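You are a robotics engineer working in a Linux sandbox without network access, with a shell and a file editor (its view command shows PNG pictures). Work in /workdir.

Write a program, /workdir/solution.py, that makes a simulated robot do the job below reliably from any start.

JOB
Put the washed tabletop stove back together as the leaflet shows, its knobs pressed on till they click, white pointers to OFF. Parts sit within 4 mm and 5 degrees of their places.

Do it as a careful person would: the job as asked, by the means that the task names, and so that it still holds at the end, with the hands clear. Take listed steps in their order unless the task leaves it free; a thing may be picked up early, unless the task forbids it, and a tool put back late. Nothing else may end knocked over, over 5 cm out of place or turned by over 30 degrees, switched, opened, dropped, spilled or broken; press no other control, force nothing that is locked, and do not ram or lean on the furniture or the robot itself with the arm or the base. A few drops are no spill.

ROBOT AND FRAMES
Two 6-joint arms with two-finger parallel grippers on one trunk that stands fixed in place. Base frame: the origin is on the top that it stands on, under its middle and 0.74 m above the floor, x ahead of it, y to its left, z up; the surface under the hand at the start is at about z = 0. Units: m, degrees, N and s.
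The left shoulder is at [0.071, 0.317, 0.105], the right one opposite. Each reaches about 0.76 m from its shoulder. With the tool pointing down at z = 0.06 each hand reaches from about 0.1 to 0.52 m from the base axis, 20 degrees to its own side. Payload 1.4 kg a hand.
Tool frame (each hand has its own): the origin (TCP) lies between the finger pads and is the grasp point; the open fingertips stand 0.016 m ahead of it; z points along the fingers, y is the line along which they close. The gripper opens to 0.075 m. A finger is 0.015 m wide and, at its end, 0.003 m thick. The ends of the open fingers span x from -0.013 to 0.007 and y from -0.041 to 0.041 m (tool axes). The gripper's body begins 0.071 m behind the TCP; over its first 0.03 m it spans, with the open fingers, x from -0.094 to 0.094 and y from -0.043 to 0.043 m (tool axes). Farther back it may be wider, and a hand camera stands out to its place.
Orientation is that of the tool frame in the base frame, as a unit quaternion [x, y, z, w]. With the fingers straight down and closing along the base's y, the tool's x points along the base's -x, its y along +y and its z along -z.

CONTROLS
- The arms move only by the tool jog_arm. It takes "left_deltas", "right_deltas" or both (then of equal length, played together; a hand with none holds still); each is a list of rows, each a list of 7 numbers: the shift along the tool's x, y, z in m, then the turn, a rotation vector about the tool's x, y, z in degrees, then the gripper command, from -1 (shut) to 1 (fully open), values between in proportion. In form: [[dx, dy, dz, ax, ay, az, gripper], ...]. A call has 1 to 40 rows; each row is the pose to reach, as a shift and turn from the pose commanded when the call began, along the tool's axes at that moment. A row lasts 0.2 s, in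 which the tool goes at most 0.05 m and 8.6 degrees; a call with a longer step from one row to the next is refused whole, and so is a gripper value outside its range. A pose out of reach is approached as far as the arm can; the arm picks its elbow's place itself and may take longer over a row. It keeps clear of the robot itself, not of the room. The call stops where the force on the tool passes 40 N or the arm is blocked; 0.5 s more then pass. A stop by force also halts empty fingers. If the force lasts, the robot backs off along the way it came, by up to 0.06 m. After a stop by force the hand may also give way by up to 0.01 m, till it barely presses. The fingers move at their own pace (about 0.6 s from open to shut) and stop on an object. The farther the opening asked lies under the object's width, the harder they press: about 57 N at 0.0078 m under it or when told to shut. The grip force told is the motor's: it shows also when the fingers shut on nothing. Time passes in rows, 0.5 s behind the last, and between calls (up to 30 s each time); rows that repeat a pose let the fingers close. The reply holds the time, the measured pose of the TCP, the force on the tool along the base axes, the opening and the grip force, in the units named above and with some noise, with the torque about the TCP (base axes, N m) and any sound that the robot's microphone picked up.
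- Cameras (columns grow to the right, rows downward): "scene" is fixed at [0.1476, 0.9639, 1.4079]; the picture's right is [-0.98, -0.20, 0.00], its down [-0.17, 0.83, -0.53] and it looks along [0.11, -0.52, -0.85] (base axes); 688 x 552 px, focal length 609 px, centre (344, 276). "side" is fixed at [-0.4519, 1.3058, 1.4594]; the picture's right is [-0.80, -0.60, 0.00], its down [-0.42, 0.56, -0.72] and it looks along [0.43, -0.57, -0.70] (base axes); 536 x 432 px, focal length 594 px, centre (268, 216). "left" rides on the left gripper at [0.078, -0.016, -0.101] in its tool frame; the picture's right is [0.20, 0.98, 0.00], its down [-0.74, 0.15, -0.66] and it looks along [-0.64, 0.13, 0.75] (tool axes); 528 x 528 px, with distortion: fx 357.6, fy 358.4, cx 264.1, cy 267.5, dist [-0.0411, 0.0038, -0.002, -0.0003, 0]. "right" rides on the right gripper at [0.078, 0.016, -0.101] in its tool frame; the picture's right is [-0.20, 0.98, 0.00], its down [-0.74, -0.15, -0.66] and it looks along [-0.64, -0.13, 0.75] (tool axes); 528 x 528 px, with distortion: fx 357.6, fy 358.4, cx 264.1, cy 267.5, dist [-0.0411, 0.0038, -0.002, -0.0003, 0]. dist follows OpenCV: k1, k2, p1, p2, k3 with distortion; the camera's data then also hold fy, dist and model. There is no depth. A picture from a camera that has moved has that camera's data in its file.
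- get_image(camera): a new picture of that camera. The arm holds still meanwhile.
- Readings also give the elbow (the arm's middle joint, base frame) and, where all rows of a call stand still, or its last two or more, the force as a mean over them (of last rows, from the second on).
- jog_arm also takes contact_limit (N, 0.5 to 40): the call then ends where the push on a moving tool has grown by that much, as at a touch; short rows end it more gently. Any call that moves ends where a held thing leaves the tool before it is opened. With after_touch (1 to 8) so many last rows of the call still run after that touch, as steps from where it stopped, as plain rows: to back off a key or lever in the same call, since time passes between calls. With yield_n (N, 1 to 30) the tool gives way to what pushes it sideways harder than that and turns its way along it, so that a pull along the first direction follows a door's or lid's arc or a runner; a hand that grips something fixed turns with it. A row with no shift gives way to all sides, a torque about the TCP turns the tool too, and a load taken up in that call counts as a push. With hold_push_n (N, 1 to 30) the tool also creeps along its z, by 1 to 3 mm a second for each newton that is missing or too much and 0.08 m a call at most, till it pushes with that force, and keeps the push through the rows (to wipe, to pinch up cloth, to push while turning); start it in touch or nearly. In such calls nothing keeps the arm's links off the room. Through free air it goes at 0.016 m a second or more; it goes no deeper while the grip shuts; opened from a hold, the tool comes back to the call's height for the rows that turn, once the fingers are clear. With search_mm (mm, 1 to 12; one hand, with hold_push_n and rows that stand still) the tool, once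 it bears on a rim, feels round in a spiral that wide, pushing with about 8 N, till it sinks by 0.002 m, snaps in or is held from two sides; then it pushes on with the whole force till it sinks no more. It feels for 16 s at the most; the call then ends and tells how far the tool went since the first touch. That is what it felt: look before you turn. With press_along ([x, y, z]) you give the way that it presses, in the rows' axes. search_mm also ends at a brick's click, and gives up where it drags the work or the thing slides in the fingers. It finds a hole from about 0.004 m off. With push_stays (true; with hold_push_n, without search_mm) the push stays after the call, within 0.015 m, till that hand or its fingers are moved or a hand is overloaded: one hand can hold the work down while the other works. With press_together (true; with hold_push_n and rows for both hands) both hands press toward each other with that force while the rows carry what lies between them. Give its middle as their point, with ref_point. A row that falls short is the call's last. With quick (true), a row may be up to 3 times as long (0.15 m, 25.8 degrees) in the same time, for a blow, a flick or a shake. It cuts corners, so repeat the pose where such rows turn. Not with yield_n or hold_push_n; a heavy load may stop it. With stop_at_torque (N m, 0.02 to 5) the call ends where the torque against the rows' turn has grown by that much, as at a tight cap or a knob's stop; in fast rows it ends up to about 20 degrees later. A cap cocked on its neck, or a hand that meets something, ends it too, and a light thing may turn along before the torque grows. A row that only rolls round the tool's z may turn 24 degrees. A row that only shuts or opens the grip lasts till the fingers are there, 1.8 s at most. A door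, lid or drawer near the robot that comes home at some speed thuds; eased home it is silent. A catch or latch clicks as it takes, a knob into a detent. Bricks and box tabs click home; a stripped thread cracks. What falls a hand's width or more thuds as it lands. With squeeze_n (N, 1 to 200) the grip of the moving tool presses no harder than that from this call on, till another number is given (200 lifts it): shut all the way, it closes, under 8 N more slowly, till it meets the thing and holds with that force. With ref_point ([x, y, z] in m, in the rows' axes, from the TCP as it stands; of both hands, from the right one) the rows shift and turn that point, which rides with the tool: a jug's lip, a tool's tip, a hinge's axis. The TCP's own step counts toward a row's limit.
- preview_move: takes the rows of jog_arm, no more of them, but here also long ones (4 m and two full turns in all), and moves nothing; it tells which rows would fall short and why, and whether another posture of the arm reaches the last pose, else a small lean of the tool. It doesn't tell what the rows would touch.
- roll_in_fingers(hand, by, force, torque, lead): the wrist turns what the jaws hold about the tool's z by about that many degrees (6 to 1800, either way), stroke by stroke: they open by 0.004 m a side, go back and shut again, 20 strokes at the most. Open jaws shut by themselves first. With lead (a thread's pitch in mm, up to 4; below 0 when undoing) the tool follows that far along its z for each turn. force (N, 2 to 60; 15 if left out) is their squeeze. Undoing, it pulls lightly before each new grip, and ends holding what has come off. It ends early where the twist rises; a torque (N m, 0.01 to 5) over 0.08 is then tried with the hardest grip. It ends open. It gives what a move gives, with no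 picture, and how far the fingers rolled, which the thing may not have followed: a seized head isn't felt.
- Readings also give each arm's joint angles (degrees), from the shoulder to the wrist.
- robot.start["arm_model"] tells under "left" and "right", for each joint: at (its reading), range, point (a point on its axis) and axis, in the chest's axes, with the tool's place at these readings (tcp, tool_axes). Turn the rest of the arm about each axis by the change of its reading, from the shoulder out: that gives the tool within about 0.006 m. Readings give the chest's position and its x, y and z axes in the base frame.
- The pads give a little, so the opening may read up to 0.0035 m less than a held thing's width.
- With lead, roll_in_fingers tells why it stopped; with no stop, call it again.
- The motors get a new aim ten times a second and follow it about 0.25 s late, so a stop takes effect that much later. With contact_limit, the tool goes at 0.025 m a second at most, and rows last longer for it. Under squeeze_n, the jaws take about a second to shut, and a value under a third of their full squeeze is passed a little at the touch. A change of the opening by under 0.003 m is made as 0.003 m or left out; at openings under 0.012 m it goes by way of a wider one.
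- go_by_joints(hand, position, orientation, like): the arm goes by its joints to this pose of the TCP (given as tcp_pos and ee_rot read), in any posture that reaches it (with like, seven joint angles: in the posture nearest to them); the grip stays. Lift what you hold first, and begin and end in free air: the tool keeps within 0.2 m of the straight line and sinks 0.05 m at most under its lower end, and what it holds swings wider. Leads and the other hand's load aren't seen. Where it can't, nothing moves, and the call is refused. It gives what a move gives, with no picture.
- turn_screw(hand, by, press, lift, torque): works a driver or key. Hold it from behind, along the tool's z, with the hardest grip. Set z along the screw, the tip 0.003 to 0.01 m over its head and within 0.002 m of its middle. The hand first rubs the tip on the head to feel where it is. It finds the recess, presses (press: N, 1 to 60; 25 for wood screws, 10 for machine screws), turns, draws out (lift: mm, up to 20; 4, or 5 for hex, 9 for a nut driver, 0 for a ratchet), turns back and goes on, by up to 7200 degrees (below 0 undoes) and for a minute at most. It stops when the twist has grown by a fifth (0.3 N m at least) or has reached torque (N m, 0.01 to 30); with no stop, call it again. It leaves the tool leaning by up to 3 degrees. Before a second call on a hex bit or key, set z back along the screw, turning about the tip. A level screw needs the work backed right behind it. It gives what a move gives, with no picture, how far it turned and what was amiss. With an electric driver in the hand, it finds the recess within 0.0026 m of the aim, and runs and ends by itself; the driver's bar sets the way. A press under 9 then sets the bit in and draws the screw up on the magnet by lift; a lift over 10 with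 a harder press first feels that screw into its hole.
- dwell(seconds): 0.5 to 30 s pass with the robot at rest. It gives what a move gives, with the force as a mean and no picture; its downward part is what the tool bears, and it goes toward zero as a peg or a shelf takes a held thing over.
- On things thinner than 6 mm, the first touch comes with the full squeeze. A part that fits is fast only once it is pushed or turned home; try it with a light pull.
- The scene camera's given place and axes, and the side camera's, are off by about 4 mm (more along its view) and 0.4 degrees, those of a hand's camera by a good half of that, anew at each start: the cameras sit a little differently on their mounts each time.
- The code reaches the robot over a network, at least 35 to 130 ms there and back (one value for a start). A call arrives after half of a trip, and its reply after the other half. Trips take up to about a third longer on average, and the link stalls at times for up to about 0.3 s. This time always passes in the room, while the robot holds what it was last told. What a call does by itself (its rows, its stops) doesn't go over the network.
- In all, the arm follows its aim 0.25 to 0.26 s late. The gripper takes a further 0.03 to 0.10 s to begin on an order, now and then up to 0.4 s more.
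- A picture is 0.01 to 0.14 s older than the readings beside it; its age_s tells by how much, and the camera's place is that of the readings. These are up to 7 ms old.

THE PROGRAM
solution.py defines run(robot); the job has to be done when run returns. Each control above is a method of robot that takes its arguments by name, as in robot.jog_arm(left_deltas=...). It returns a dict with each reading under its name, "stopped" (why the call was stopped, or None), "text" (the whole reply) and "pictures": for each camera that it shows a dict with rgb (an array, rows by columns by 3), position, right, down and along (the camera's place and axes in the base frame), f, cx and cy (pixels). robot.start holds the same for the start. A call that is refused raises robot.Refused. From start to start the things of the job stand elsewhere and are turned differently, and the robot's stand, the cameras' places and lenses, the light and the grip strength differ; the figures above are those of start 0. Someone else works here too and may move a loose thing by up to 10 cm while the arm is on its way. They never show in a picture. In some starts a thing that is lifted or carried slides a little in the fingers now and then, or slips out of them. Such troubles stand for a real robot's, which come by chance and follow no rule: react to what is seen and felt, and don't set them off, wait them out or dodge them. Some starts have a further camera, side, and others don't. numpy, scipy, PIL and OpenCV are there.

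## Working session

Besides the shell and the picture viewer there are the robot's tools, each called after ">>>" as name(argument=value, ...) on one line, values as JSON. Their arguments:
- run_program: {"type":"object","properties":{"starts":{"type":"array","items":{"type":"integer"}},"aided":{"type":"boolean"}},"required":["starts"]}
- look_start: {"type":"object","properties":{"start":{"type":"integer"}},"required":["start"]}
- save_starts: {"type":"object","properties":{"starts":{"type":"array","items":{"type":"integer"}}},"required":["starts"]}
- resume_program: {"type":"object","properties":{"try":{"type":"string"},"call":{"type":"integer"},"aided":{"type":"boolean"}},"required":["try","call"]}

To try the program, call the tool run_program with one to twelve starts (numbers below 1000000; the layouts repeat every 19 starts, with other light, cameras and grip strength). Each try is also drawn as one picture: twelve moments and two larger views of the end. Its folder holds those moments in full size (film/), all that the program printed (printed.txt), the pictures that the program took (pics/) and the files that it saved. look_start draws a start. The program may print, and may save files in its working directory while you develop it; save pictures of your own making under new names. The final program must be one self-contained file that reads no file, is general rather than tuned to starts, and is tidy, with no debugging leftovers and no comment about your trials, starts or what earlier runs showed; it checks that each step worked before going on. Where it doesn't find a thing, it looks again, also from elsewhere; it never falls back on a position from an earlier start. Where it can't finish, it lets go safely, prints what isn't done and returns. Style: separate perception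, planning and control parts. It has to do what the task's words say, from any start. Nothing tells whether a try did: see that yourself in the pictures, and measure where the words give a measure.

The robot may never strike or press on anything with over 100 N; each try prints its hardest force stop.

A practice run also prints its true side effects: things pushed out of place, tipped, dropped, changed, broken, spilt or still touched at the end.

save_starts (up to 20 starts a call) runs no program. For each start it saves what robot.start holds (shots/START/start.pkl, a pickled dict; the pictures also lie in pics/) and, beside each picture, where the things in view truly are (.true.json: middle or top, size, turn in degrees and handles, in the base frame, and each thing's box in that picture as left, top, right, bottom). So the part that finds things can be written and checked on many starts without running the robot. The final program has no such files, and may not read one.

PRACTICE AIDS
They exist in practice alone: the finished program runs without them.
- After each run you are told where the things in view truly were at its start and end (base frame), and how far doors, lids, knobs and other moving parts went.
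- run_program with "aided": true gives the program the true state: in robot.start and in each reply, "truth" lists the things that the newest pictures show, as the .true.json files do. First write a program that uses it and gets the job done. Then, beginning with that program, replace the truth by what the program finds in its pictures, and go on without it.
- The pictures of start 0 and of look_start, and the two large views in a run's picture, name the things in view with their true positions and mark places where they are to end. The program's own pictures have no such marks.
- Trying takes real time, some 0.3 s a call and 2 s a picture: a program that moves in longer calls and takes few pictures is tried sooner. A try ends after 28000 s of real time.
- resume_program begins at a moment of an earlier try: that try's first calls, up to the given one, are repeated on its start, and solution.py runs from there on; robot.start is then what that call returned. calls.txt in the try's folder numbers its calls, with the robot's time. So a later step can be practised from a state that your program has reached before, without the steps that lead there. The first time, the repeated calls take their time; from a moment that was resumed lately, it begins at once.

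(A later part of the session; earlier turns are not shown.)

```bash
cd /workdir; cat src/a_base.py src/b_models.py
```

```text
"""Reassemble the tabletop stove with two arms.

Sections: geometry, models, perception, planning, control, task.
Lengths are in metres, angles in radians, poses are 4x4 matrices.
"""
import contextlib
import dataclasses
import functools

import cv2
import numpy as np
from scipy.spatial.transform import Rotation

cv2.setNumThreads(1)

# ======================================================================
# Geometry
# ======================================================================
MM = 0.001
DEG = np.pi / 180
UP = np.array([0.0, 0.0, 1.0])
SIDE = {"left": 1, "right": -1}


def axis_rotation(axis, angle):
    """Rotation matrices about a coordinate axis; angle may be an array."""
    angle = np.asarray(angle, float)
    i, j = (axis + 1) % 3, (axis + 2) % 3
    rot = np.zeros(angle.shape + (3, 3))
    rot[..., axis, axis] = 1
    rot[..., i, i] = rot[..., j, j] = np.cos(angle)
    rot[..., j, i] = np.sin(angle)
    rot[..., i, j] = -rot[..., j, i]
    return rot


def rot_x(angle):
    return axis_rotation(0, angle)


def rot_y(angle):
    return axis_rotation(1, angle)


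def rot_z(angle):
    return axis_rotation(2, angle)


def pose(rot=np.eye(3), pos=(0, 0, 0)):
    rot, pos = np.asarray(rot, float), np.asarray(pos, float)
    out = np.zeros(np.broadcast_shapes(rot.shape[:-2], pos.shape[:-1]) + (4, 4))
    out[..., :3, :3], out[..., :3, 3], out[..., 3, 3] = rot, pos, 1
    return out


def shift(x=0.0, y=0.0, z=0.0):
    return pose(pos=(x, y, z))


def inv(frame):
    rot = np.swapaxes(frame[..., :3, :3], -1, -2)
    return pose(rot, -(rot @ frame[..., :3, 3:])[..., 0])


def apply(frame, points):
    """Points (n, 3) taken through one pose or through a stack of poses."""
    return np.asarray(points) @ np.swapaxes(frame[..., :3, :3], -1, -2) + (
        frame[:3, 3] if frame.ndim == 2 else frame[..., None, :3, 3])


def from_vector(vector):
    """Pose from a shift and a rotation vector."""
    vector = np.array(vector, float)
    return pose(Rotation.from_rotvec(vector[..., 3:]).as_matrix(), vector[..., :3])


def to_vector(frame):
    turn = Rotation.from_matrix(frame[..., :3, :3]).as_rotvec()
    return np.concatenate([frame[..., :3, 3], turn], -1)


def norm(vectors):
    return np.linalg.norm(vectors, axis=-1)


def unit(vectors):
    return vectors / np.maximum(norm(vectors)[..., None], 1e-12)


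def yaw_of(frame):
    return np.arctan2(frame[1, 0] - frame[0, 1], frame[0, 0] + frame[1, 1])


def tilt_of(frame):
    return np.arccos(np.clip(frame[2, 2], -1, 1))


def tool_rotation(yaw, lean):
    """Fingers down, leaning forward by lean towards the compass direction yaw."""
    return rot_z(yaw) @ rot_y(-np.asarray(lean)) @ np.diag([-1.0, 1.0, -1.0])


class Shape:
    """A union of upright tubes (r_in, r_out, z0, z1) and boxes (yaw, x0, x1, y0, y1, z0, z1)."""

    def __init__(self, tubes=(), boxes=()):
        self.tubes = np.array(tubes, float).reshape(-1, 4) * MM
        boxes = np.array(boxes, float).reshape(-1, 7)
        self.turns = rot_z(boxes[:, 0] * DEG)
        self.low, self.high = boxes[:, 1::2] * MM, boxes[:, 2::2] * MM
        reach = [np.hypot(r, max(abs(a), abs(b))) for _, r, a, b in self.tubes]
        self.reach = max(reach + list(norm(np.maximum(abs(self.low), abs(self.high)))))

    def distance(self, points):
        """Signed distance of the points from the surface."""
        best = np.full(points.shape[:-1], np.inf)
        radial = np.hypot(points[..., 0], points[..., 1])
        for r_in, r_out, z0, z1 in self.tubes:
            a = np.maximum(radial - r_out, r_in - radial) if r_in else radial - r_out
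            b = np.maximum(points[..., 2] - z1, z0 - points[..., 2])
            outer = np.hypot(np.maximum(a, 0), np.maximum(b, 0))
            best = np.minimum(best, outer + np.minimum(np.maximum(a, b), 0))
        for turn, low, high in zip(self.turns, self.low, self.high):
            gap = abs(points @ turn - (low + high) / 2) - (high - low) / 2
            best = np.minimum(best, norm(np.maximum(gap, 0)) + np.minimum(gap.max(-1), 0))
        return best

    def hit(self, eye, rays):
        """For rays eye + t * ray, the first t inside the shape (inf where they miss)."""
        rays = np.where(abs(rays) < 1e-9, 1e-9, rays)
        best = np.full(len(rays), np.inf)
        a = rays[:, 0] ** 2 + rays[:, 1] ** 2
        mid = -(rays[:, :2] @ eye[:2]) / a
        near = mid ** 2 - eye[:2] @ eye[:2] / a
        for r_in, r_out, z0, z1 in self.tubes:
            t0, t1 = (z0 - eye[2]) / rays[:, 2], (z1 - eye[2]) / rays[:, 2]
            outer = np.sqrt(np.maximum(near + r_out ** 2 / a, 0))
            inner = np.sqrt(np.maximum(near + r_in ** 2 / a, 0))
            enter = np.maximum(np.minimum(t0, t1), mid - outer)
            enter = np.where(abs(enter - mid) < inner, mid + inner, enter)
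            leave = np.minimum(np.maximum(t0, t1), mid + outer)
            best = np.where((enter < leave) & (leave > 0), np.minimum(best, enter), best)
        for turn, low, high in zip(self.turns, self.low, self.high):
            origin, along = eye @ turn, rays @ turn + 1e-12
            t0, t1 = (low - origin) / along, (high - origin) / along
            enter, leave = np.minimum(t0, t1).max(1), np.maximum(t0, t1).min(1)
            best = np.where((enter < leave) & (leave > 0), np.minimum(best, enter), best)
        return best

    def edges(self, eye, step, like=None):
        """Points and tangents on all edges, and on the tubes' outlines as seen from eye."""
        like = like or self
        points, tangents = [], []

        def add_line(a, b, length):
            count = max(1, int(length / step))
            points.append(a + np.outer((np.arange(count) + 0.5) / count, b - a))
            tangents.append(np.tile(unit(b - a), (count, 1)))

        for (r_in, r_out, z0, z1), size in zip(self.tubes, like.tubes):
            for radius, nominal in ((r_in, size[0]), (r_out, size[1])):
                if nominal > 0:
                    angle = np.linspace(0, 2 * np.pi, int(2 * np.pi * nominal / step), False)
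                    c, s = np.cos(angle), np.sin(angle)
                    for z in (z0, z1) if size[3] - size[2] > 2.5 * MM else (z1,):
                        points.append(np.stack([radius * c, radius * s, 0 * c + z], 1))
                        tangents.append(np.stack([-s, c, 0 * c], 1))
            spread = np.arccos(min(1.0, r_out / max(norm(eye[:2]), 1e-6)))
            for angle in np.arctan2(eye[1], eye[0]) + np.array([-spread, spread]):
                foot = np.array([r_out * np.cos(angle), r_out * np.sin(angle), z0])
                add_line(foot, foot + UP * (z1 - z0), size[3] - size[2])
        for turn, low, high, size in zip(self.turns, self.low, self.high, like.high - like.low):
            for axis in np.nonzero(size > step)[0]:
                for corner in range(4):
                    a = low.copy()
                    for bit in (0, 1):
                        if corner >> bit & 1:
                            a[(axis + 1 + bit) % 3] = high[(axis + 1 + bit) % 3]
                    b = a.copy()
                    b[axis] = high[axis]
                    add_line(turn @ a, turn @ b, size[axis])
        return np.vstack(points), np.vstack(tangents)


# ======================================================================
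# Models: the arms, the stove and its parts
# ======================================================================
JOINT_LOW = np.array([-148, -88, 18, -88, -88, -118]) * DEG
JOINT_HIGH = np.array([148, 118, 175, 88, 88, 118]) * DEG
SHOULDER_OFFSET, UPPER_ARM, WRIST_LINK = 0.02, 0.264, 0.0742
FULL_STRETCH = 0.519    # from shoulder to wrist
FOREARM = np.array([-0.0604, 0.0, 0.2449])
HAND = np.array([0.044, 0.0, 0.1665])
FULL_OPENING = 0.075
# A finger from its tip backwards: tool z, x of its back edge, thickness.
FINGER = np.array([[16, -5, 2], [8, -11, 3.5], [0, -17, 5], [-10, -28, 6.5], [-20, -40, 11],
                   [-30, -57, 15], [-40, -80, 19], [-55, -98, 24], [-71, -98, 24]]) * MM
FINGER_FRONT = 6 * MM
FINGERTIPS = np.array([[5.7, 39.6, 16], [5.7, -39.6, 16]]) * MM


def arm_base(side):
    return np.array([0.06, 0.3 * side, 0.105])


def chain(side, q):
    """Tool pose, and a point on and the direction of each joint axis."""
    q = np.moveaxis(np.asarray(q, float), -1, 0)
    turret = rot_z(q[0])
    upper = turret @ rot_y(q[1])
    fore = upper @ rot_y(q[2])
    wrist = fore @ rot_y(q[3])
    hand = wrist @ rot_x(q[4]) @ rot_z(q[5])
    shoulder = arm_base(side) + turret[..., 0] * SHOULDER_OFFSET
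    elbow = shoulder + upper[..., 2] * UPPER_ARM
    pitch = elbow + fore @ FOREARM
    swivel = pitch + wrist[..., 2] * WRIST_LINK
    points = [0 * shoulder + arm_base(side), shoulder, elbow, pitch, swivel, swivel]
    axes = [turret[..., 2]] + [turret[..., 1]] * 3 + [wrist[..., 0], hand[..., 2]]
    return pose(hand, swivel + hand @ HAND), np.stack(points, -2), np.stack(axes, -2)


def forward(side, q):
    return chain(side, q)[0]


def wrist_place(side, tool):
    """The turret's angle, and in its plane: the hand's rotation, its pitch, and the wrist out and up."""
    swivel = tool[..., :3, 3] - tool[..., :3, :3] @ HAND - arm_base(side)
    turret = np.arctan2(swivel[..., 1], swivel[..., 0])
    rest = rot_z(-turret) @ tool[..., :3, :3]
    pitch = np.arctan2(rest[..., 0, 2], rest[..., 2, 2]) % (2 * np.pi)
    out = norm(swivel[..., :2]) - SHOULDER_OFFSET - WRIST_LINK * np.sin(pitch)
    return turret, rest, pitch, out, swivel[..., 2] - WRIST_LINK * np.cos(pitch)


def inverse(side, tool):
    """Joint angles for tool poses; NaN where a pose is out of reach."""
    turret, rest, pitch, out, up = wrist_place(side, tool)
    fore = norm(FOREARM)
    cosine = (out ** 2 + up ** 2 - UPPER_ARM ** 2 - fore ** 2) / (2 * UPPER_ARM * fore)
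    bend = np.arccos(np.where(abs(cosine) <= 1, cosine, np.nan))
    shoulder = np.arctan2(out, up) - np.arctan2(fore * np.sin(bend), UPPER_ARM + fore * cosine)
    elbow = bend + np.arctan2(-FOREARM[0], FOREARM[2])
    return np.stack([turret, shoulder, elbow, pitch - shoulder - elbow,
                     np.arcsin(np.clip(-rest[..., 1, 2], -1, 1)),
                     np.arctan2(rest[..., 1, 0], rest[..., 1, 1])], -1)


def joint_room(q):
    """How far a posture is from a joint limit or from having its wrist over the base; negative beyond."""
    upper, fore, wrist = np.moveaxis(np.cumsum(q[..., 1:4], -1), -1, 0)
    out = (SHOULDER_OFFSET + UPPER_ARM * np.sin(upper) + FOREARM[0] * np.cos(fore)
           + FOREARM[2] * np.sin(fore) + WRIST_LINK * np.sin(wrist))
    room = np.minimum(q - JOINT_LOW, JOINT_HIGH - q).min(-1)
    return np.nan_to_num(np.minimum(room, (out - 0.06) / 0.3), nan=-1.0)


def gravity_torque(side, q):
    tool, points, axes = chain(side, q)
    masses = [(1, 1.3, (points[..., 1, :] + points[..., 2, :]) / 2),
              (2, 1.0, (points[..., 2, :] + points[..., 3, :]) / 2),
              (3, 0.4, points[..., 4, :]),
              (5, 0.7, points[..., 4, :] + tool[..., :3, :3] @ [0.01, 0, 0.06])]
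    return sum((np.cross(centre[..., None, :] - points, -9.81 * mass * UP) * axes).sum(-1)
               * (np.arange(6) <= link) for link, mass, centre in masses)


class ArmModel:
    """Where hand and camera really are for given joint readings.

    Its errors: base shift and tilt (5), joint zeros (6), joint flex per N m (6), camera mount (6).
    """
    USUAL = np.r_[0.012, 0, -0.002, 0, -0.8 * DEG, np.array([0, 0, -0.4, 2.5, 0.8, 1]) * DEG,
                  np.array([0, 0.06, 0.19, 0.53, 1.8, 3.8]) * DEG, np.zeros(6)]
    SPREAD = np.r_[0.012, 0.005, 0.005, 0.3 * DEG, 0.7 * DEG,
                   np.array([0.8, 0.6, 0.8, 2.5, 2, 2.5]) * DEG,
                   np.array([0.01, 0.04, 0.08, 0.3, 0.8, 1.5]) * DEG, 0.002, 0.002, 0.0035, [0.2 * DEG] * 3]

    def __init__(self, side, mount, errors=USUAL):
        self.side, self.nominal_mount, self.errors = side, mount, np.array(errors)
        foot = shift(*arm_base(side))
        self.base = foot @ from_vector(np.r_[errors[:5], 0]) @ inv(foot)
        self.mount = mount @ from_vector(errors[17:])

    def bend(self, q):
        return self.errors[5:11] + self.errors[11:17] * gravity_torque(self.side, q)

    def tool(self, q):
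        return self.base @ forward(self.side, q + self.bend(q))

    def joints(self, tool):
        """Readings for tool poses, and how far each is from a limit or from full stretch."""
        q = inverse(self.side, inv(self.base) @ tool)
        q = q - self.bend(q - self.errors[5:11])
        slack = FULL_STRETCH - np.hypot(*wrist_place(self.side, tool)[3:])
        return q, np.minimum(joint_room(q), slack / (2 * MM) * DEG)

    def camera(self, q, read_camera):
        mount = inv(forward(self.side, q)) @ read_camera
        return self.tool(q) @ mount @ inv(self.nominal_mount) @ self.mount


def finger_points(opening, sign, across=2):
    """Points on the inner and outer face of one finger."""
    return np.array([[x, sign * (opening / 2 + y), z] for z, back, thickness in FINGER
                     for x in np.linspace(back, FINGER_FRONT, across) for y in (0, thickness)])


# The stove's frame: middle of its top plate, x to the back, z up.
PLATE_HEIGHT, PLATE_DEPTH, PLATE_WIDTH = 0.056, 0.2012, 0.452
BURNER_PITCH, BURNER_X, STEM_X, CLIP_X = 0.1456, 0.018, -0.0783, 0.0936
BURNERS = {"large": 1, "small": 0, "medium": -1}
POSTS = {size: Shape([(0, 18.5, 0, 12), (bore, bore + 1.75, 12, 22)])
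         for size, bore in (("large", 13.95), ("small", 6.35), ("medium", 9.7))}
STEM = Shape([(0, 11, 0, 2.9), (0, 2.9, 2.9, 10.6)])
CLIP = Shape(boxes=[(0, -5.8, -2.1, -14.3, 11.5, 0, 24.8), (0, 2.1, 5.8, -14.3, 11.5, 0, 24.8),
                    (0, -5.8, 5.8, 11.5, 15.4, 0, 24.8)])
CASING = Shape(boxes=[(0, -105, 105, -230, 230, -56, 0)])
FITTINGS = ([(POSTS[size], shift(BURNER_X, k * BURNER_PITCH)) for size, k in BURNERS.items()]
            + [(STEM, shift(STEM_X, k * BURNER_PITCH)) for k in BURNERS.values()]
            + [(CLIP, shift(CLIP_X, 0.19)), (CLIP, pose(rot_z(np.pi), (CLIP_X, -0.19, 0)))])
CLIP_VIEW = np.array([CLIP_X - 0.02, 0.17, 0.04])    # a camera aimed here sees the left clip and the guard's end


def oval(centre, width, height):
    angle = np.linspace(0, 2 * np.pi, 25)
    return np.c_[centre + width * np.cos(angle), height * np.sin(angle)]


# The words round each stem: their place beside it, and their strokes in mm as one reads them.
WORDS = {
    "HI": ((0.0, 0.0312), [[(-5.45, -4.85), (-5.45, 4.85)], [(0.97, -4.85), (0.97, 4.85)],
                           [(-5.45, 0), (0.97, 0)], [(5.45, -4.85), (5.45, 4.85)]]),
    "LO": ((0.0, -0.0311), [[(-7.3, -4.85), (-7.3, 4), (-1.45, 4)], oval(3.7, 3.7, 4.1)]),
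    "OFF": ((0.0279, 0.0002), [oval(-7.3, 3.3, 3.6), [(-0.97, 4.35), (-0.97, -3.5), (4.2, -3.5)],
                               [(-0.97, 0.2), (3.9, 0.2)], [(6.4, 0.2), (11.35, 0.2)],
                               [(6.4, 4.35), (6.4, -3.5), (11.65, -3.5)]]),
}
LETTERING = [(word, np.array([STEM_X + x, k * BURNER_PITCH + y, 0.0]))
             for k in (-1, 0, 1) for word, ((x, y), _) in WORDS.items()]

# The leaflet leans back somewhere behind the stove; the camera pole stands between the arms' feet.
LEAFLET = (Shape(boxes=[(0, 0, 170, -204, 204, -20, 350)]), pose(rot_y(20 * DEG), (0.135, 0, -PLATE_HEIGHT)))
TRUNK = [(Shape([(0, 55, 0, 900)]), np.eye(4))] + [
    (Shape([(0, 40, -105, 0)], [(0, -37, 37, -100, 100, -105, -88)]), shift(*arm_base(side))) for side in (1, -1)]
# The arms keep to the table round the stove: beyond it are walls and the window sill.
BOUNDS = Shape(boxes=[(0, -900, 900, -1000, -745, -100, 900), (0, -900, 900, 850, 1000, -100, 900),
                      (0, 425, 900, -900, 900, -100, 900), (0, 375, 900, -900, 900, 160, 900)])
BOARD_HEIGHT = 0.01
TABLE_LEVEL = 0.007     # loose parts lie about this high: on a board, beside it or over its edge


def fixtures(stove):
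    """Shapes and poses of the large things that stay where they are."""
    middle = shift(*stove[:3, 3])
    return [(CASING, stove), (LEAFLET[0], middle @ LEAFLET[1]), (BOUNDS, middle)] + TRUNK


def fittings(stove):
    return [(shape, stove @ place) for shape, place in FITTINGS]


@dataclasses.dataclass(eq=False)
class Kind:
    """A sort of part. Its frame has the origin in the middle of its underside, z up."""
    name: str
    family: str
    shape: Shape
    radius: float
    height: float
    turns: int      # it looks the same so many times in a full turn; 0 for round parts
    seats: list     # its places in the stove's frame
    lead: float     # how far above its seat it first meets what guides it
    guide: tuple = None     # the shape that it goes onto, and that shape's pose from the seat

    @property
    def is_wide(self):
        """Whether it goes round a burner, and is too large for the free parts of the plate."""
        return self.family in ("bowl", "support")

    @property
    def face(self):
        """Points on the top of its first tube."""
        r_in, r_out, _, top = self.shape.tubes[0]
        radius = (r_in + r_out) / 2 if r_in else 0.75 * r_out
        return rot_z(np.arange(16) * np.pi / 8) @ [radius, 0, top]


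def burner_seats(z, x=BURNER_X, sizes=BURNERS):
    return [shift(x, BURNERS[size] * BURNER_PITCH, z) for size in sizes]


BOWL = Kind("drip bowl", "bowl", Shape([(21.4, 50, 0, 3), (50, 52, 3, 14)]),
            0.052, 0.014, 0, burner_seats(0), 0.012)
RINGS = [Kind(size + " flame ring", "ring", Shape([(bore, radius, 0, 17)]),
              radius * MM, 0.017, 0, burner_seats(0.012, sizes=[size]), 0.010, (POSTS[size], shift(z=-0.012)))
         for size, bore, radius in (("large", 17.5, 28.6), ("small", 10, 19.15), ("medium", 13.45, 23.6))]
COVERS = [Kind(size + " flame cover", "cover", Shape([(0, radius, 6, 13.1), (0, spigot, 0, 6)]),
               radius * MM, 0.014, 0, burner_seats(0.023, sizes=[size]), 0.006, (ring.shape, shift(z=-0.011)))
          for ring, size, spigot, radius in zip(RINGS, BURNERS, (16, 8.3, 12), (30, 20.5, 25))]
SUPPORT = Kind("pot support", "support",
               Shape([(53.5, 59.9, 0, 11.6)], [(yaw, *box) for yaw in (45, 135, 225, 315) for box in (
                   (55, 62, -2.6, 2.6, 11.6, 34.2), (34.5, 62, -2.6, 2.6, 34.2, 44.5))]),
               0.063, 0.045, 4, burner_seats(0), 0.014)
GUARD = Kind("wind guard", "guard",
             Shape(boxes=[(0, -1, 1, -200, 200, 0, 67), (0, -4, 4, -200, 200, 67, 75)]),
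             0.2, 0.075, 2, [shift(CLIP_X)], 0.025)
POINTER = (0, 1.9, 13.8, -1.7, 1.7, 25, 25.5)
KNOB = Kind("knob", "knob", Shape([(0, 16.1, 0, 8.9)], [(0, -14.6, 14.6, -5.4, 5.4, 8.9, 25), POINTER]),
            0.016, 0.026, 1, burner_seats(0.003, STEM_X), 0.0095, (STEM, shift(z=-0.003)))
HOME = 0.003    # a part that stops higher than this over its seat has caught on something
STEPS = [[BOWL], RINGS, COVERS, [SUPPORT], [GUARD], [KNOB]]
KINDS = [kind for step in STEPS for kind in step]


@functools.lru_cache(None)
def outline(kind):
    return kind.shape.edges(np.array([1.0, 0, 0]), min(0.012, kind.radius / 2))[0]


@dataclasses.dataclass(eq=False)
class Thing:
    """A part that has been seen."""
    kind: Kind
    frame: np.ndarray
    score: float = 0.0
    range: float = 0.0      # from how far it was seen
    seat: int = None        # which of its kind's seats it has been put on
    doubtful: bool = False  # it may no longer be where it was seen

    @property
    def middle(self):
        return apply(self.frame, UP * self.kind.height / 2)
```

```bash
cd /workdir; cat src/c_vision.py
```

```text
# ======================================================================
# Perception
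# ======================================================================
def camera_pose(picture):
    u, _, vt = np.linalg.svd(np.array([picture["right"], picture["down"], picture["along"]]).T)
    return pose(u @ vt, picture["position"])


class Lens:
    """A camera's projection, and the pixels that the hand which carries it leaves free."""

    def __init__(self, picture, mount=None, opening=FULL_OPENING):
        self.size = np.array(picture["rgb"].shape[1::-1])
        self.focal = np.array([picture["f"], picture.get("fy", picture["f"])], float)
        self.centre = np.array([picture["cx"], picture["cy"]], float)
        self.bend = np.array(picture.get("dist", np.zeros(5)), float)
        free = np.ones(self.size[::-1], np.uint8)
        if mount is not None:
            housing = [[x, y, -0.062] for x in (-0.1, 0.008) for y in (-0.12, 0.12)]
            for corners in (finger_points(opening, 1), finger_points(opening, -1), housing):
                pixels = self.pixels(apply(inv(mount), corners)).astype(np.int32)
                cv2.fillConvexPoly(free, cv2.convexHull(pixels), 0)
            free = cv2.erode(free, cv2.getStructuringElement(cv2.MORPH_ELLIPSE, (11, 11)))
        self.room = cv2.distanceTransform(np.pad(free, 1), cv2.DIST_L2, 3)[1:-1, 1:-1]
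        self.room[[0, -1], :] = self.room[:, [0, -1]] = 0

    def pixels(self, local):
        flat = np.clip(local[..., :2] / np.maximum(local[..., 2:], 1e-3), -2, 2)
        x, y = flat[..., 0], flat[..., 1]
        r = x * x + y * y
        k1, k2, p1, p2, k3 = self.bend
        gain = 1 + r * (k1 + r * (k2 + r * k3))
        return np.stack([x * gain + 2 * p1 * x * y + p2 * (r + 2 * x * x),
                         y * gain + p1 * (r + 2 * y * y) + 2 * p2 * x * y], -1) * self.focal + self.centre

    def lookup(self, table, pixels):
        index = np.clip(np.nan_to_num(pixels) + 0.5, 0, self.size - 1).astype(int)
        return table[index[..., 1], index[..., 0]]

    def shows(self, local, margin=3):
        return (self.lookup(self.room, self.pixels(local)) > margin) & (local[..., 2] > 0.03)


class View:
    """A picture with the pose it was taken from."""

    def __init__(self, picture, lens, frame):
        self.rgb = np.ascontiguousarray(picture["rgb"]).astype(np.float32)
        self.lens, self.frame = lens, frame
        self.hues = None

    @property
    def eye(self):
        return self.frame[:3, 3]

    def local(self, points):
        return (points - self.eye) @ self.frame[:3, :3]

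    def project(self, points):
        return self.lens.pixels(self.local(points))

    def shows(self, points, margin=3):
        return self.lens.shows(self.local(points), margin)

    def sample(self, image, pixels):
        pixels = pixels.astype(np.float32)
        return cv2.remap(image, pixels[..., 0], pixels[..., 1], cv2.INTER_LINEAR,
                         borderMode=cv2.BORDER_REPLICATE)

    def slopes(self, points, normals):
        """How many pixels along its normal a point's image moves per metre that it shifts."""
        local = self.local(points)
        sideways = normals * self.lens.focal
        depthwise = -(sideways * local[:, :2]).sum(1) / local[:, 2]
        return np.c_[sideways, depthwise] / local[:, 2:] @ self.frame[:3, :3].T

    def normals(self, points, tangents):
        along = unit(self.project(points + 1e-4 * tangents) - self.project(points))
        return np.c_[along[:, 1], -along[:, 0]]

    def unhidden(self, points, bodies):
        """Which points none of the bodies (shape, pose) covers."""
        clear = np.ones(len(points), bool)
        rays = points - self.eye
        for shape, frame in bodies:
            near = norm(np.cross(unit(rays), frame[:3, 3] - self.eye)) < shape.reach
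            if near.any():
                first = shape.hit(apply(inv(frame), self.eye), rays[near] @ frame[:3, :3])
                clear[near] &= first > 1 - 0.0015 / norm(rays[near])
        return clear


def visible_edges(view, shape, frame, step, others=(), outline_only=False):
    """World points and image normals of those edges of a shape which the view can show.

    With outline_only, just the edges against the background, their normals pointing outwards.
    """
    eye = apply(inv(frame), view.eye)
    points, tangents = shape.edges(eye, step)
    keep = view.shows(apply(frame, points))
    points, tangents = points[keep], tangents[keep]
    rays = points - eye
    aside = unit(np.cross(rays, tangents)) * 0.0004
    depth = shape.hit(eye, np.vstack([rays, rays + aside, rays - aside])).reshape(3, -1)
    slack = 1 - 0.0013 / norm(rays)
    keep = (depth[0] > slack) & (np.maximum(depth[1], depth[2]) > slack)
    if outline_only:
        keep &= np.isinf(depth[1]) != np.isinf(depth[2])
        tangents = tangents * np.where(np.isinf(depth[1]), -1, 1)[:, None]
    points, tangents = apply(frame, points[keep]), tangents[keep] @ frame[:3, :3].T
    keep = view.unhidden(points, others)
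    return points[keep], view.normals(points[keep], tangents[keep])


def profiles(view, points, normals, reach, image=None):
    """Colours, or the values of another image, along each point's normal in half-pixel steps."""
    steps = np.arange(-reach, reach + 0.1, 0.5)
    pixels = view.project(points)[:, None] + normals[:, None] * steps[:, None]
    return view.sample(view.rgb if image is None else image, pixels), steps


def best_peak(response, steps, width):
    """Offset and height of each row's best local maximum, favouring those near the middle."""
    inner = response[:, 1:-1]
    peaks = inner * (inner >= response[:, 2:]) * (inner > response[:, :-2])
    index = (np.sqrt(np.maximum(peaks, 0)) * np.exp(-0.25 * (steps[1:-1] / width) ** 2)).argmax(1)
    rows = np.arange(len(index))
    a, b, c = (response[rows, index + k] for k in range(3))
    return steps[index + 1] + 0.25 * np.clip((a - c) / (a - 2 * b + c - 1e-6), -1, 1), peaks[rows, index]


def match_edges(view, points, normals, width):
    """Rows of (point, slope, offset in pixels, weight) for the image edges near model edges."""
    if not len(points):
        return np.zeros((0, 8))
    colours, steps = profiles(view, points, normals, np.ceil(2 * width) + 2)
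    change = colours[:, 2:] - colours[:, :-2]
    grey = change.mean(2)
    response = np.sqrt(grey ** 2 + 4 * change.var(2))
    offsets, heights = best_peak(response, steps[1:-1], width)
    return np.c_[points, view.slopes(points, normals), offsets, np.clip((heights - 2) / 6, 0, 1)]


def adjust(measure, expected, pivot, spread, widths, start=None):
    """Fit a pose to what measure(pose, width) finds, by robust Gauss-Newton steps.

    The pose may differ from the expected one by a shift and turn of the given spread in the
    pivot's frame. Returns the pose and the information that the measurements hold on those six.
    """
    prior = np.diag(1 / np.asarray(spread) ** 2)
    twist = np.zeros(6) if start is None else to_vector(inv(pivot) @ start @ inv(expected) @ pivot)
    for width in widths:
        moved = pivot @ from_vector(twist)
        found = measure(moved @ inv(pivot) @ expected, width)
        slopes, offsets = found[:, 3:6], found[:, 6]
        rows = np.c_[slopes @ pivot[:3, :3], np.cross(found[:, :3] - moved[:3, 3], slopes) @ pivot[:3, :3]]
        step, scale = np.zeros(6), 1.5 * width
        for _ in range(5):
            weights = found[:, 7] / (1 + ((offsets - rows @ step) / scale) ** 2) / (1.5 * width) ** 2
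            information = rows.T @ (rows * weights[:, None])
            step = np.linalg.solve(information + prior, rows.T @ (weights * offsets) - prior @ twist)
            scale = max(0.5 * width, 0.6 * scale)
        twist = twist + step
    return pivot @ from_vector(twist) @ inv(pivot) @ expected, information


# ----------------------------------------------------------------------
# The stove
# ----------------------------------------------------------------------
@functools.lru_cache(None)
def word_template(word, cell):
    fine = cell / MM / 8
    half = np.array([int((0.015 if word == "OFF" else 0.012) / cell), int(0.007 / cell)])
    image = np.zeros((2 * half[::-1] + 1) * 8, np.uint8)
    for stroke in WORDS[word][1]:
        line = np.round((np.array(stroke) / fine + (2 * half + 1) * 4 - 0.5) * 16).astype(np.int32)
        cv2.polylines(image, [line], False, 255, round(1.65 / fine), cv2.LINE_8, 4)
    image = cv2.resize(image.astype(np.float32), None, fx=0.125, fy=0.125, interpolation=cv2.INTER_AREA)
    return cv2.GaussianBlur(-image, (0, 0), 0.0005 / cell)


def word_likeness(view, stove, word, place, cells, cell):
    """Correlation with a word for shifts of up to so many cells, rows to -x and columns to -y."""
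    template = word_template(word, cell)
    rows, columns = (np.arange(-n - cells, n + cells + 1) for n in np.array(template.shape) // 2)
    y, x = np.meshgrid(place[1] - columns * cell, place[0] - rows * cell)
    pixels = view.project(apply(stove, np.stack([x, y, 0 * x], -1)))
    patch = view.sample(view.rgb, pixels).mean(2)
    grain = np.random.default_rng(0).normal(0, 2, patch.shape).astype(np.float32)
    likeness = cv2.matchTemplate(patch + grain, template, cv2.TM_CCOEFF_NORMED)
    middle = pixels[template.shape[0] // 2:, template.shape[1] // 2:][:len(likeness), :len(likeness)]
    return likeness * (view.lens.lookup(view.lens.room, middle) > 8)


def match_words(view, stove, width, others):
    """Two measurement rows for each word that is found near its expected place."""
    places = apply(stove, [place for _, place in LETTERING])
    cell = 0.001 if width > 3 else 0.0005
    cells = int(np.ceil(0.0022 * width / cell))
    found = [np.zeros((0, 8))]
    usable = view.unhidden(places, others) & view.shows(places, 0)
    for (word, place), point, use in zip(LETTERING, places, usable):
        if not use:
            continue
        likeness = word_likeness(view, stove, word, place, cells, cell)
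        i, j = np.unravel_index(likeness.argmax(), likeness.shape)
        if likeness[i, j] < 0.68 or min(i, j) == 0 or max(i, j) == 2 * cells:
            continue
        a, b, c = np.array([likeness[i - 1:i + 2, j], likeness[i, j - 1:j + 2]]).T
        away = (np.array([i, j]) + 0.5 * (a - c) / (a - 2 * b + c - 1e-9) - cells) * cell
        offset = view.project(point - stove[:3, :2] @ away) - view.project(point)
        twice = np.array([point, point])
        found.append(np.c_[twice, view.slopes(twice, np.eye(2)), offset, [12, 12]])
    return np.vstack(found)


def match_plate_rim(view, stove, width, others):
    """Measurement rows for the line where the white plate meets the green casing."""
    corners = np.array([[1, 1, 0], [-1, 1, 0], [-1, -1, 0], [1, -1, 0], [1, 1, 0]])
    corners = corners * [PLATE_DEPTH / 2, PLATE_WIDTH / 2, 0]
    share = np.linspace(0.03, 0.97, 45)[:, None]
    points = apply(stove, np.vstack([a + share * (b - a) for a, b in zip(corners, corners[1:])]))
    tangents = np.repeat(unit(np.diff(corners, axis=0)), len(share), 0) @ stove[:3, :3].T
    keep = view.shows(points, 6) & view.unhidden(points, others)
    if not keep.any():
        return np.zeros((0, 8))
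    points, outwards = points[keep], -view.normals(points[keep], tangents[keep])
    colours, steps = profiles(view, points, outwards, np.ceil(2 * width) + 5)
    inside, outside = np.log(colours[:, 2:-14] + 3), np.log(colours[:, 10:-6] + 3)
    greener = (outside - inside) @ [-1, 1, 0]
    drop = (colours[:, 6:-10] - colours[:, 10:-6])[..., 0]
    plausible = (np.ptp(inside, axis=2) < 0.45) * np.clip(0.5 + 4 * greener, 0, 1)
    rough, heights = best_peak(drop * plausible, steps[8:-8], 2 * width)
    near = abs(steps[8:-8] - rough[:, None]) < 1.6
    offsets, _ = best_peak(np.where(near, drop, 0), steps[8:-8], 100)
    return np.c_[points, view.slopes(points, outwards), offsets, heights > 15]


def search_stove(view, stove, reach):
    """The stove's pose shifted to where most of its words match."""
    cells, votes = int(reach / 0.001), 0
    for word, place in LETTERING:
        likeness = np.clip(word_likeness(view, stove, word, place, cells, 0.001) - 0.5, 0, 1)
        votes = votes + cv2.GaussianBlur(cv2.dilate(likeness, np.ones((13, 13))), (0, 0), 3)
    i, j = np.unravel_index(votes.argmax(), votes.shape)
    return stove @ shift((cells - i) * 0.001, (cells - j) * 0.001)


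def legible_words(view, stove, others):
    places = apply(stove, [place for _, place in LETTERING])
    rays = places - view.eye
    clear = view.shows(places, 20) & view.unhidden(places, others)
    return (clear & (-rays[:, 2] / norm(rays) ** 2 > 1.2)).sum()


def sight_stove(view, stove, doubt, others=()):
    """The stove's pose as a view shows it, the information on it, and the count of words seen.

    doubt is how far, in metres, the camera may be from where it is believed to be. The count
    is zero if too many of the words that should be legible weren't found.
    """
    def measure(frame, width):
        carry = frame @ inv(stove)
        covers = [(shape, carry @ place) for shape, place in others] + fittings(frame)
        found = [match_words(view, frame, width, covers)]
        counts.append(len(found[0]) // 2)
        if width < 9:
            found.append(match_plate_rim(view, frame, width, covers))
        for shape, place in fittings(frame) if width < 2.5 else ():
            if view.shows(place[:3, 3], 0):
                edges = visible_edges(view, shape, place, 0.003, covers)
                found.append(match_edges(view, *edges, width) * ([1] * 7 + [0.4]))
        return np.vstack(found)

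    counts, results = [], []
    if doubt > 0.004:
        start = search_stove(view, stove, 3 * doubt)
        searches = [(start, (8, 7, 4, 2, 1.2, 1)), (start, (18, 12, 12, 7, 4, 2, 1.2, 1))]
        searches += [(start @ pose(rot_z(turn * DEG)), (10, 10, 7, 4, 2, 1.2, 1)) for turn in (-5, 5)]
    else:
        searches = [(stove, (4, 2, 1.2, 1))]
    for start, widths in searches:
        frame, information = adjust(measure, stove, view.frame, [doubt] * 3 + [4 * doubt] * 3, widths, start)
        missing = legible_words(view, frame, others) - counts[-1]
        results.append((frame, information, counts[-1] if missing <= counts[-1] // 4 else 0))
        if missing <= 0 and counts[-1] >= 5:
            break
    return max(results, key=lambda result: result[2])


def guess_stove(view):
    """Rough pose of the stove in a wide view: a pale rectangle in a green frame."""
    cell, best = 0.003, (-np.inf, None)
    x, y = np.meshgrid(np.arange(-0.1, 0.75, cell), np.arange(-0.7, 0.7, cell), indexing="ij")
    points = np.stack([x, y, 0 * x + PLATE_HEIGHT], -1)
    colours = np.log(view.sample(view.rgb, view.project(points)) + 8)
    pale = colours[..., 1:].mean(2)
    green = np.clip(colours[..., 1] - np.maximum(colours[..., 0], colours[..., 2] - 0.1), 0, 0.25)
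    u, v = np.meshgrid(np.arange(-60, 61) * cell, np.arange(-95, 96) * cell, indexing="ij")
    for yaw in np.arange(-24, 25, 2) * DEG:
        depth, across = u * np.cos(yaw) + v * np.sin(yaw), v * np.cos(yaw) - u * np.sin(yaw)
        beyond = np.maximum(abs(depth) - PLATE_DEPTH / 2, abs(across) - PLATE_WIDTH / 2)
        inner, outer = (-0.03 < beyond) & (beyond < 0), (0 < beyond) & (beyond < 0.018)
        contrast = (inner / inner.sum() - outer / outer.sum()).astype(np.float32)
        score = cv2.filter2D(pale, -1, contrast) - 5 * cv2.filter2D(green, -1, contrast)
        index = np.unravel_index(score.argmax(), score.shape)
        if score[index] > best[0]:
            best = score[index], pose(rot_z(yaw), points[index])
    return best[1]


def fingertip(view, expected):
    """The pixel of a fingertip's end if it stands out against a bright ground, else NaN."""
    u, v = np.round(expected).astype(int) - 24
    patch = view.rgb[v:v + 48, u:u + 48].mean(2)
    low, high = np.percentile(patch, 3), np.percentile(patch, 70)
    darkness = np.clip((high - patch) / max(high - low, 1), 0, 1)
    _, labels = cv2.connectedComponents((darkness > 0.55).astype(np.uint8))
    finger = (labels == np.bincount(labels[-1], minlength=2)[1:].argmax() + 1) & (labels > 0)
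    top = (finger.sum(1) >= 2).argmax()
    if high < 1.8 * low + 10 or not 4 <= top < 40 or finger[top + 4].sum() > 16:
        return np.full(2, np.nan)
    column = np.nonzero(finger[top:top + 4])[1].mean()
    cut = darkness[top - 3:top + 4, max(0, round(column) - 1):round(column) + 2].mean(1)
    return np.array([u + column, v + top + 3.5 - (cut / cut[-1]).clip(0, 1).sum()])


class Calibration:
    """Both arms' errors and the stove's pose, fitted to all sightings of stove and fingertips."""
    WORKING_POSES = pose(tool_rotation(0, np.array([0, 0.4])), [[0.25, 0, -0.03], [0.45, 0, 0]])

    def __init__(self, mounts, stove):
        self.arms = {name: ArmModel(SIDE[name], mount) for name, mount in mounts.items()}
        self.stove = self.guess = stove
        self.sightings = {name: [] for name in mounts}
        self.tips = {name: [] for name in mounts}
        self.lenses = {}

    def add_fingertips(self, name, view):
        """Note where a view has the ends of the fully open fingers."""
        self.lenses[name] = view.lens
        expected = view.lens.pixels(apply(inv(self.arms[name].nominal_mount), FINGERTIPS))
        found = np.array([fingertip(view, pixel) for pixel in expected])
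        self.tips[name] += [(k, pixel) for k, pixel in enumerate(found) if np.isfinite(pixel).all()]

    def tip_misfit(self, name, mount):
        gaps = []
        for k, point in enumerate(FINGERTIPS):
            pixels = np.array([pixel for finger, pixel in self.tips[name] if finger == k]).reshape(-1, 2)
            agree = (norm(pixels[:, None] - pixels) < 1).sum(1)
            if agree.max(initial=0) >= 2:
                gap = self.lenses[name].pixels(apply(inv(mount), point)) - pixels[agree.argmax()]
                gaps += list(gap / 0.8)
        return gaps

    def add(self, name, q, read_camera, stove_in_camera, information):
        play = np.diag([0.0003 ** 2] * 3 + [(0.09 * DEG) ** 2] * 3)
        scatter = np.linalg.inv(information + np.diag([1e2] * 3 + [10] * 3)) + play
        weight = np.linalg.cholesky(np.linalg.inv(scatter)).T
        self.sightings[name].append((q, read_camera, stove_in_camera, weight))
        self.solve()

    def misfit(self, name, errors, move):
        """Weighted residuals of one arm: six for each sighting, then its prior knowledge."""
        side = SIDE[name]
        model = ArmModel(side, self.arms[name].nominal_mount, errors)
        working = shift(*arm_base(side)) @ self.WORKING_POSES
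        tip_error = model.tool(inverse(side, working))[:, :3, 3] - working[:, :3, 3] + 0.004 * UP
        prior = np.r_[(errors - ArmModel.USUAL) / ArmModel.SPREAD, tip_error.ravel() / 0.007,
                      self.tip_misfit(name, model.mount)]
        if not self.sightings[name]:
            return np.zeros((0, 6)), prior
        q, read_camera, seen, weight = map(np.array, zip(*self.sightings[name]))
        gap = to_vector(inv(model.camera(q, read_camera)) @ self.moved(move) @ inv(seen))
        return (weight @ gap[..., None])[..., 0], prior

    def moved(self, move):
        return self.guess @ pose(rot_z(move[2]), (move[0], move[1], 0))

    def solve(self):
        count = len(ArmModel.USUAL)
        state = np.concatenate([model.errors for model in self.arms.values()]
                               + [to_vector(inv(self.guess) @ self.stove)[[0, 1, 5]]])
        for _ in range(3):
            normal = np.diag([0.0] * 2 * count + [1 / 0.03 ** 2] * 2 + [1 / 0.15 ** 2])
            gradient = normal @ state
            for k, name in enumerate(self.arms):
                own = np.r_[k * count + np.arange(count), -3, -2, -1]
                trials = state[own] + 1e-6 * np.eye(len(own) + 1, len(own), -1)
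                results = [self.misfit(name, trial[:-3], trial[-3:]) for trial in trials]
                trust = 1 / np.sqrt(1 + (results[0][0] ** 2).sum(1, keepdims=True) / 25)
                residuals = np.array([np.r_[(gaps * trust).ravel(), prior] for gaps, prior in results])
                slopes = (residuals[1:] - residuals[0]) / 1e-6
                normal[np.ix_(own, own)] += slopes @ slopes.T
                gradient[own] += slopes @ residuals[0]
            state = state - np.linalg.solve(normal, gradient)
        self.stove = self.moved(state[-3:])
        for k, (name, model) in enumerate(self.arms.items()):
            self.arms[name] = ArmModel(model.side, model.nominal_mount, state[k * count:][:count])
```

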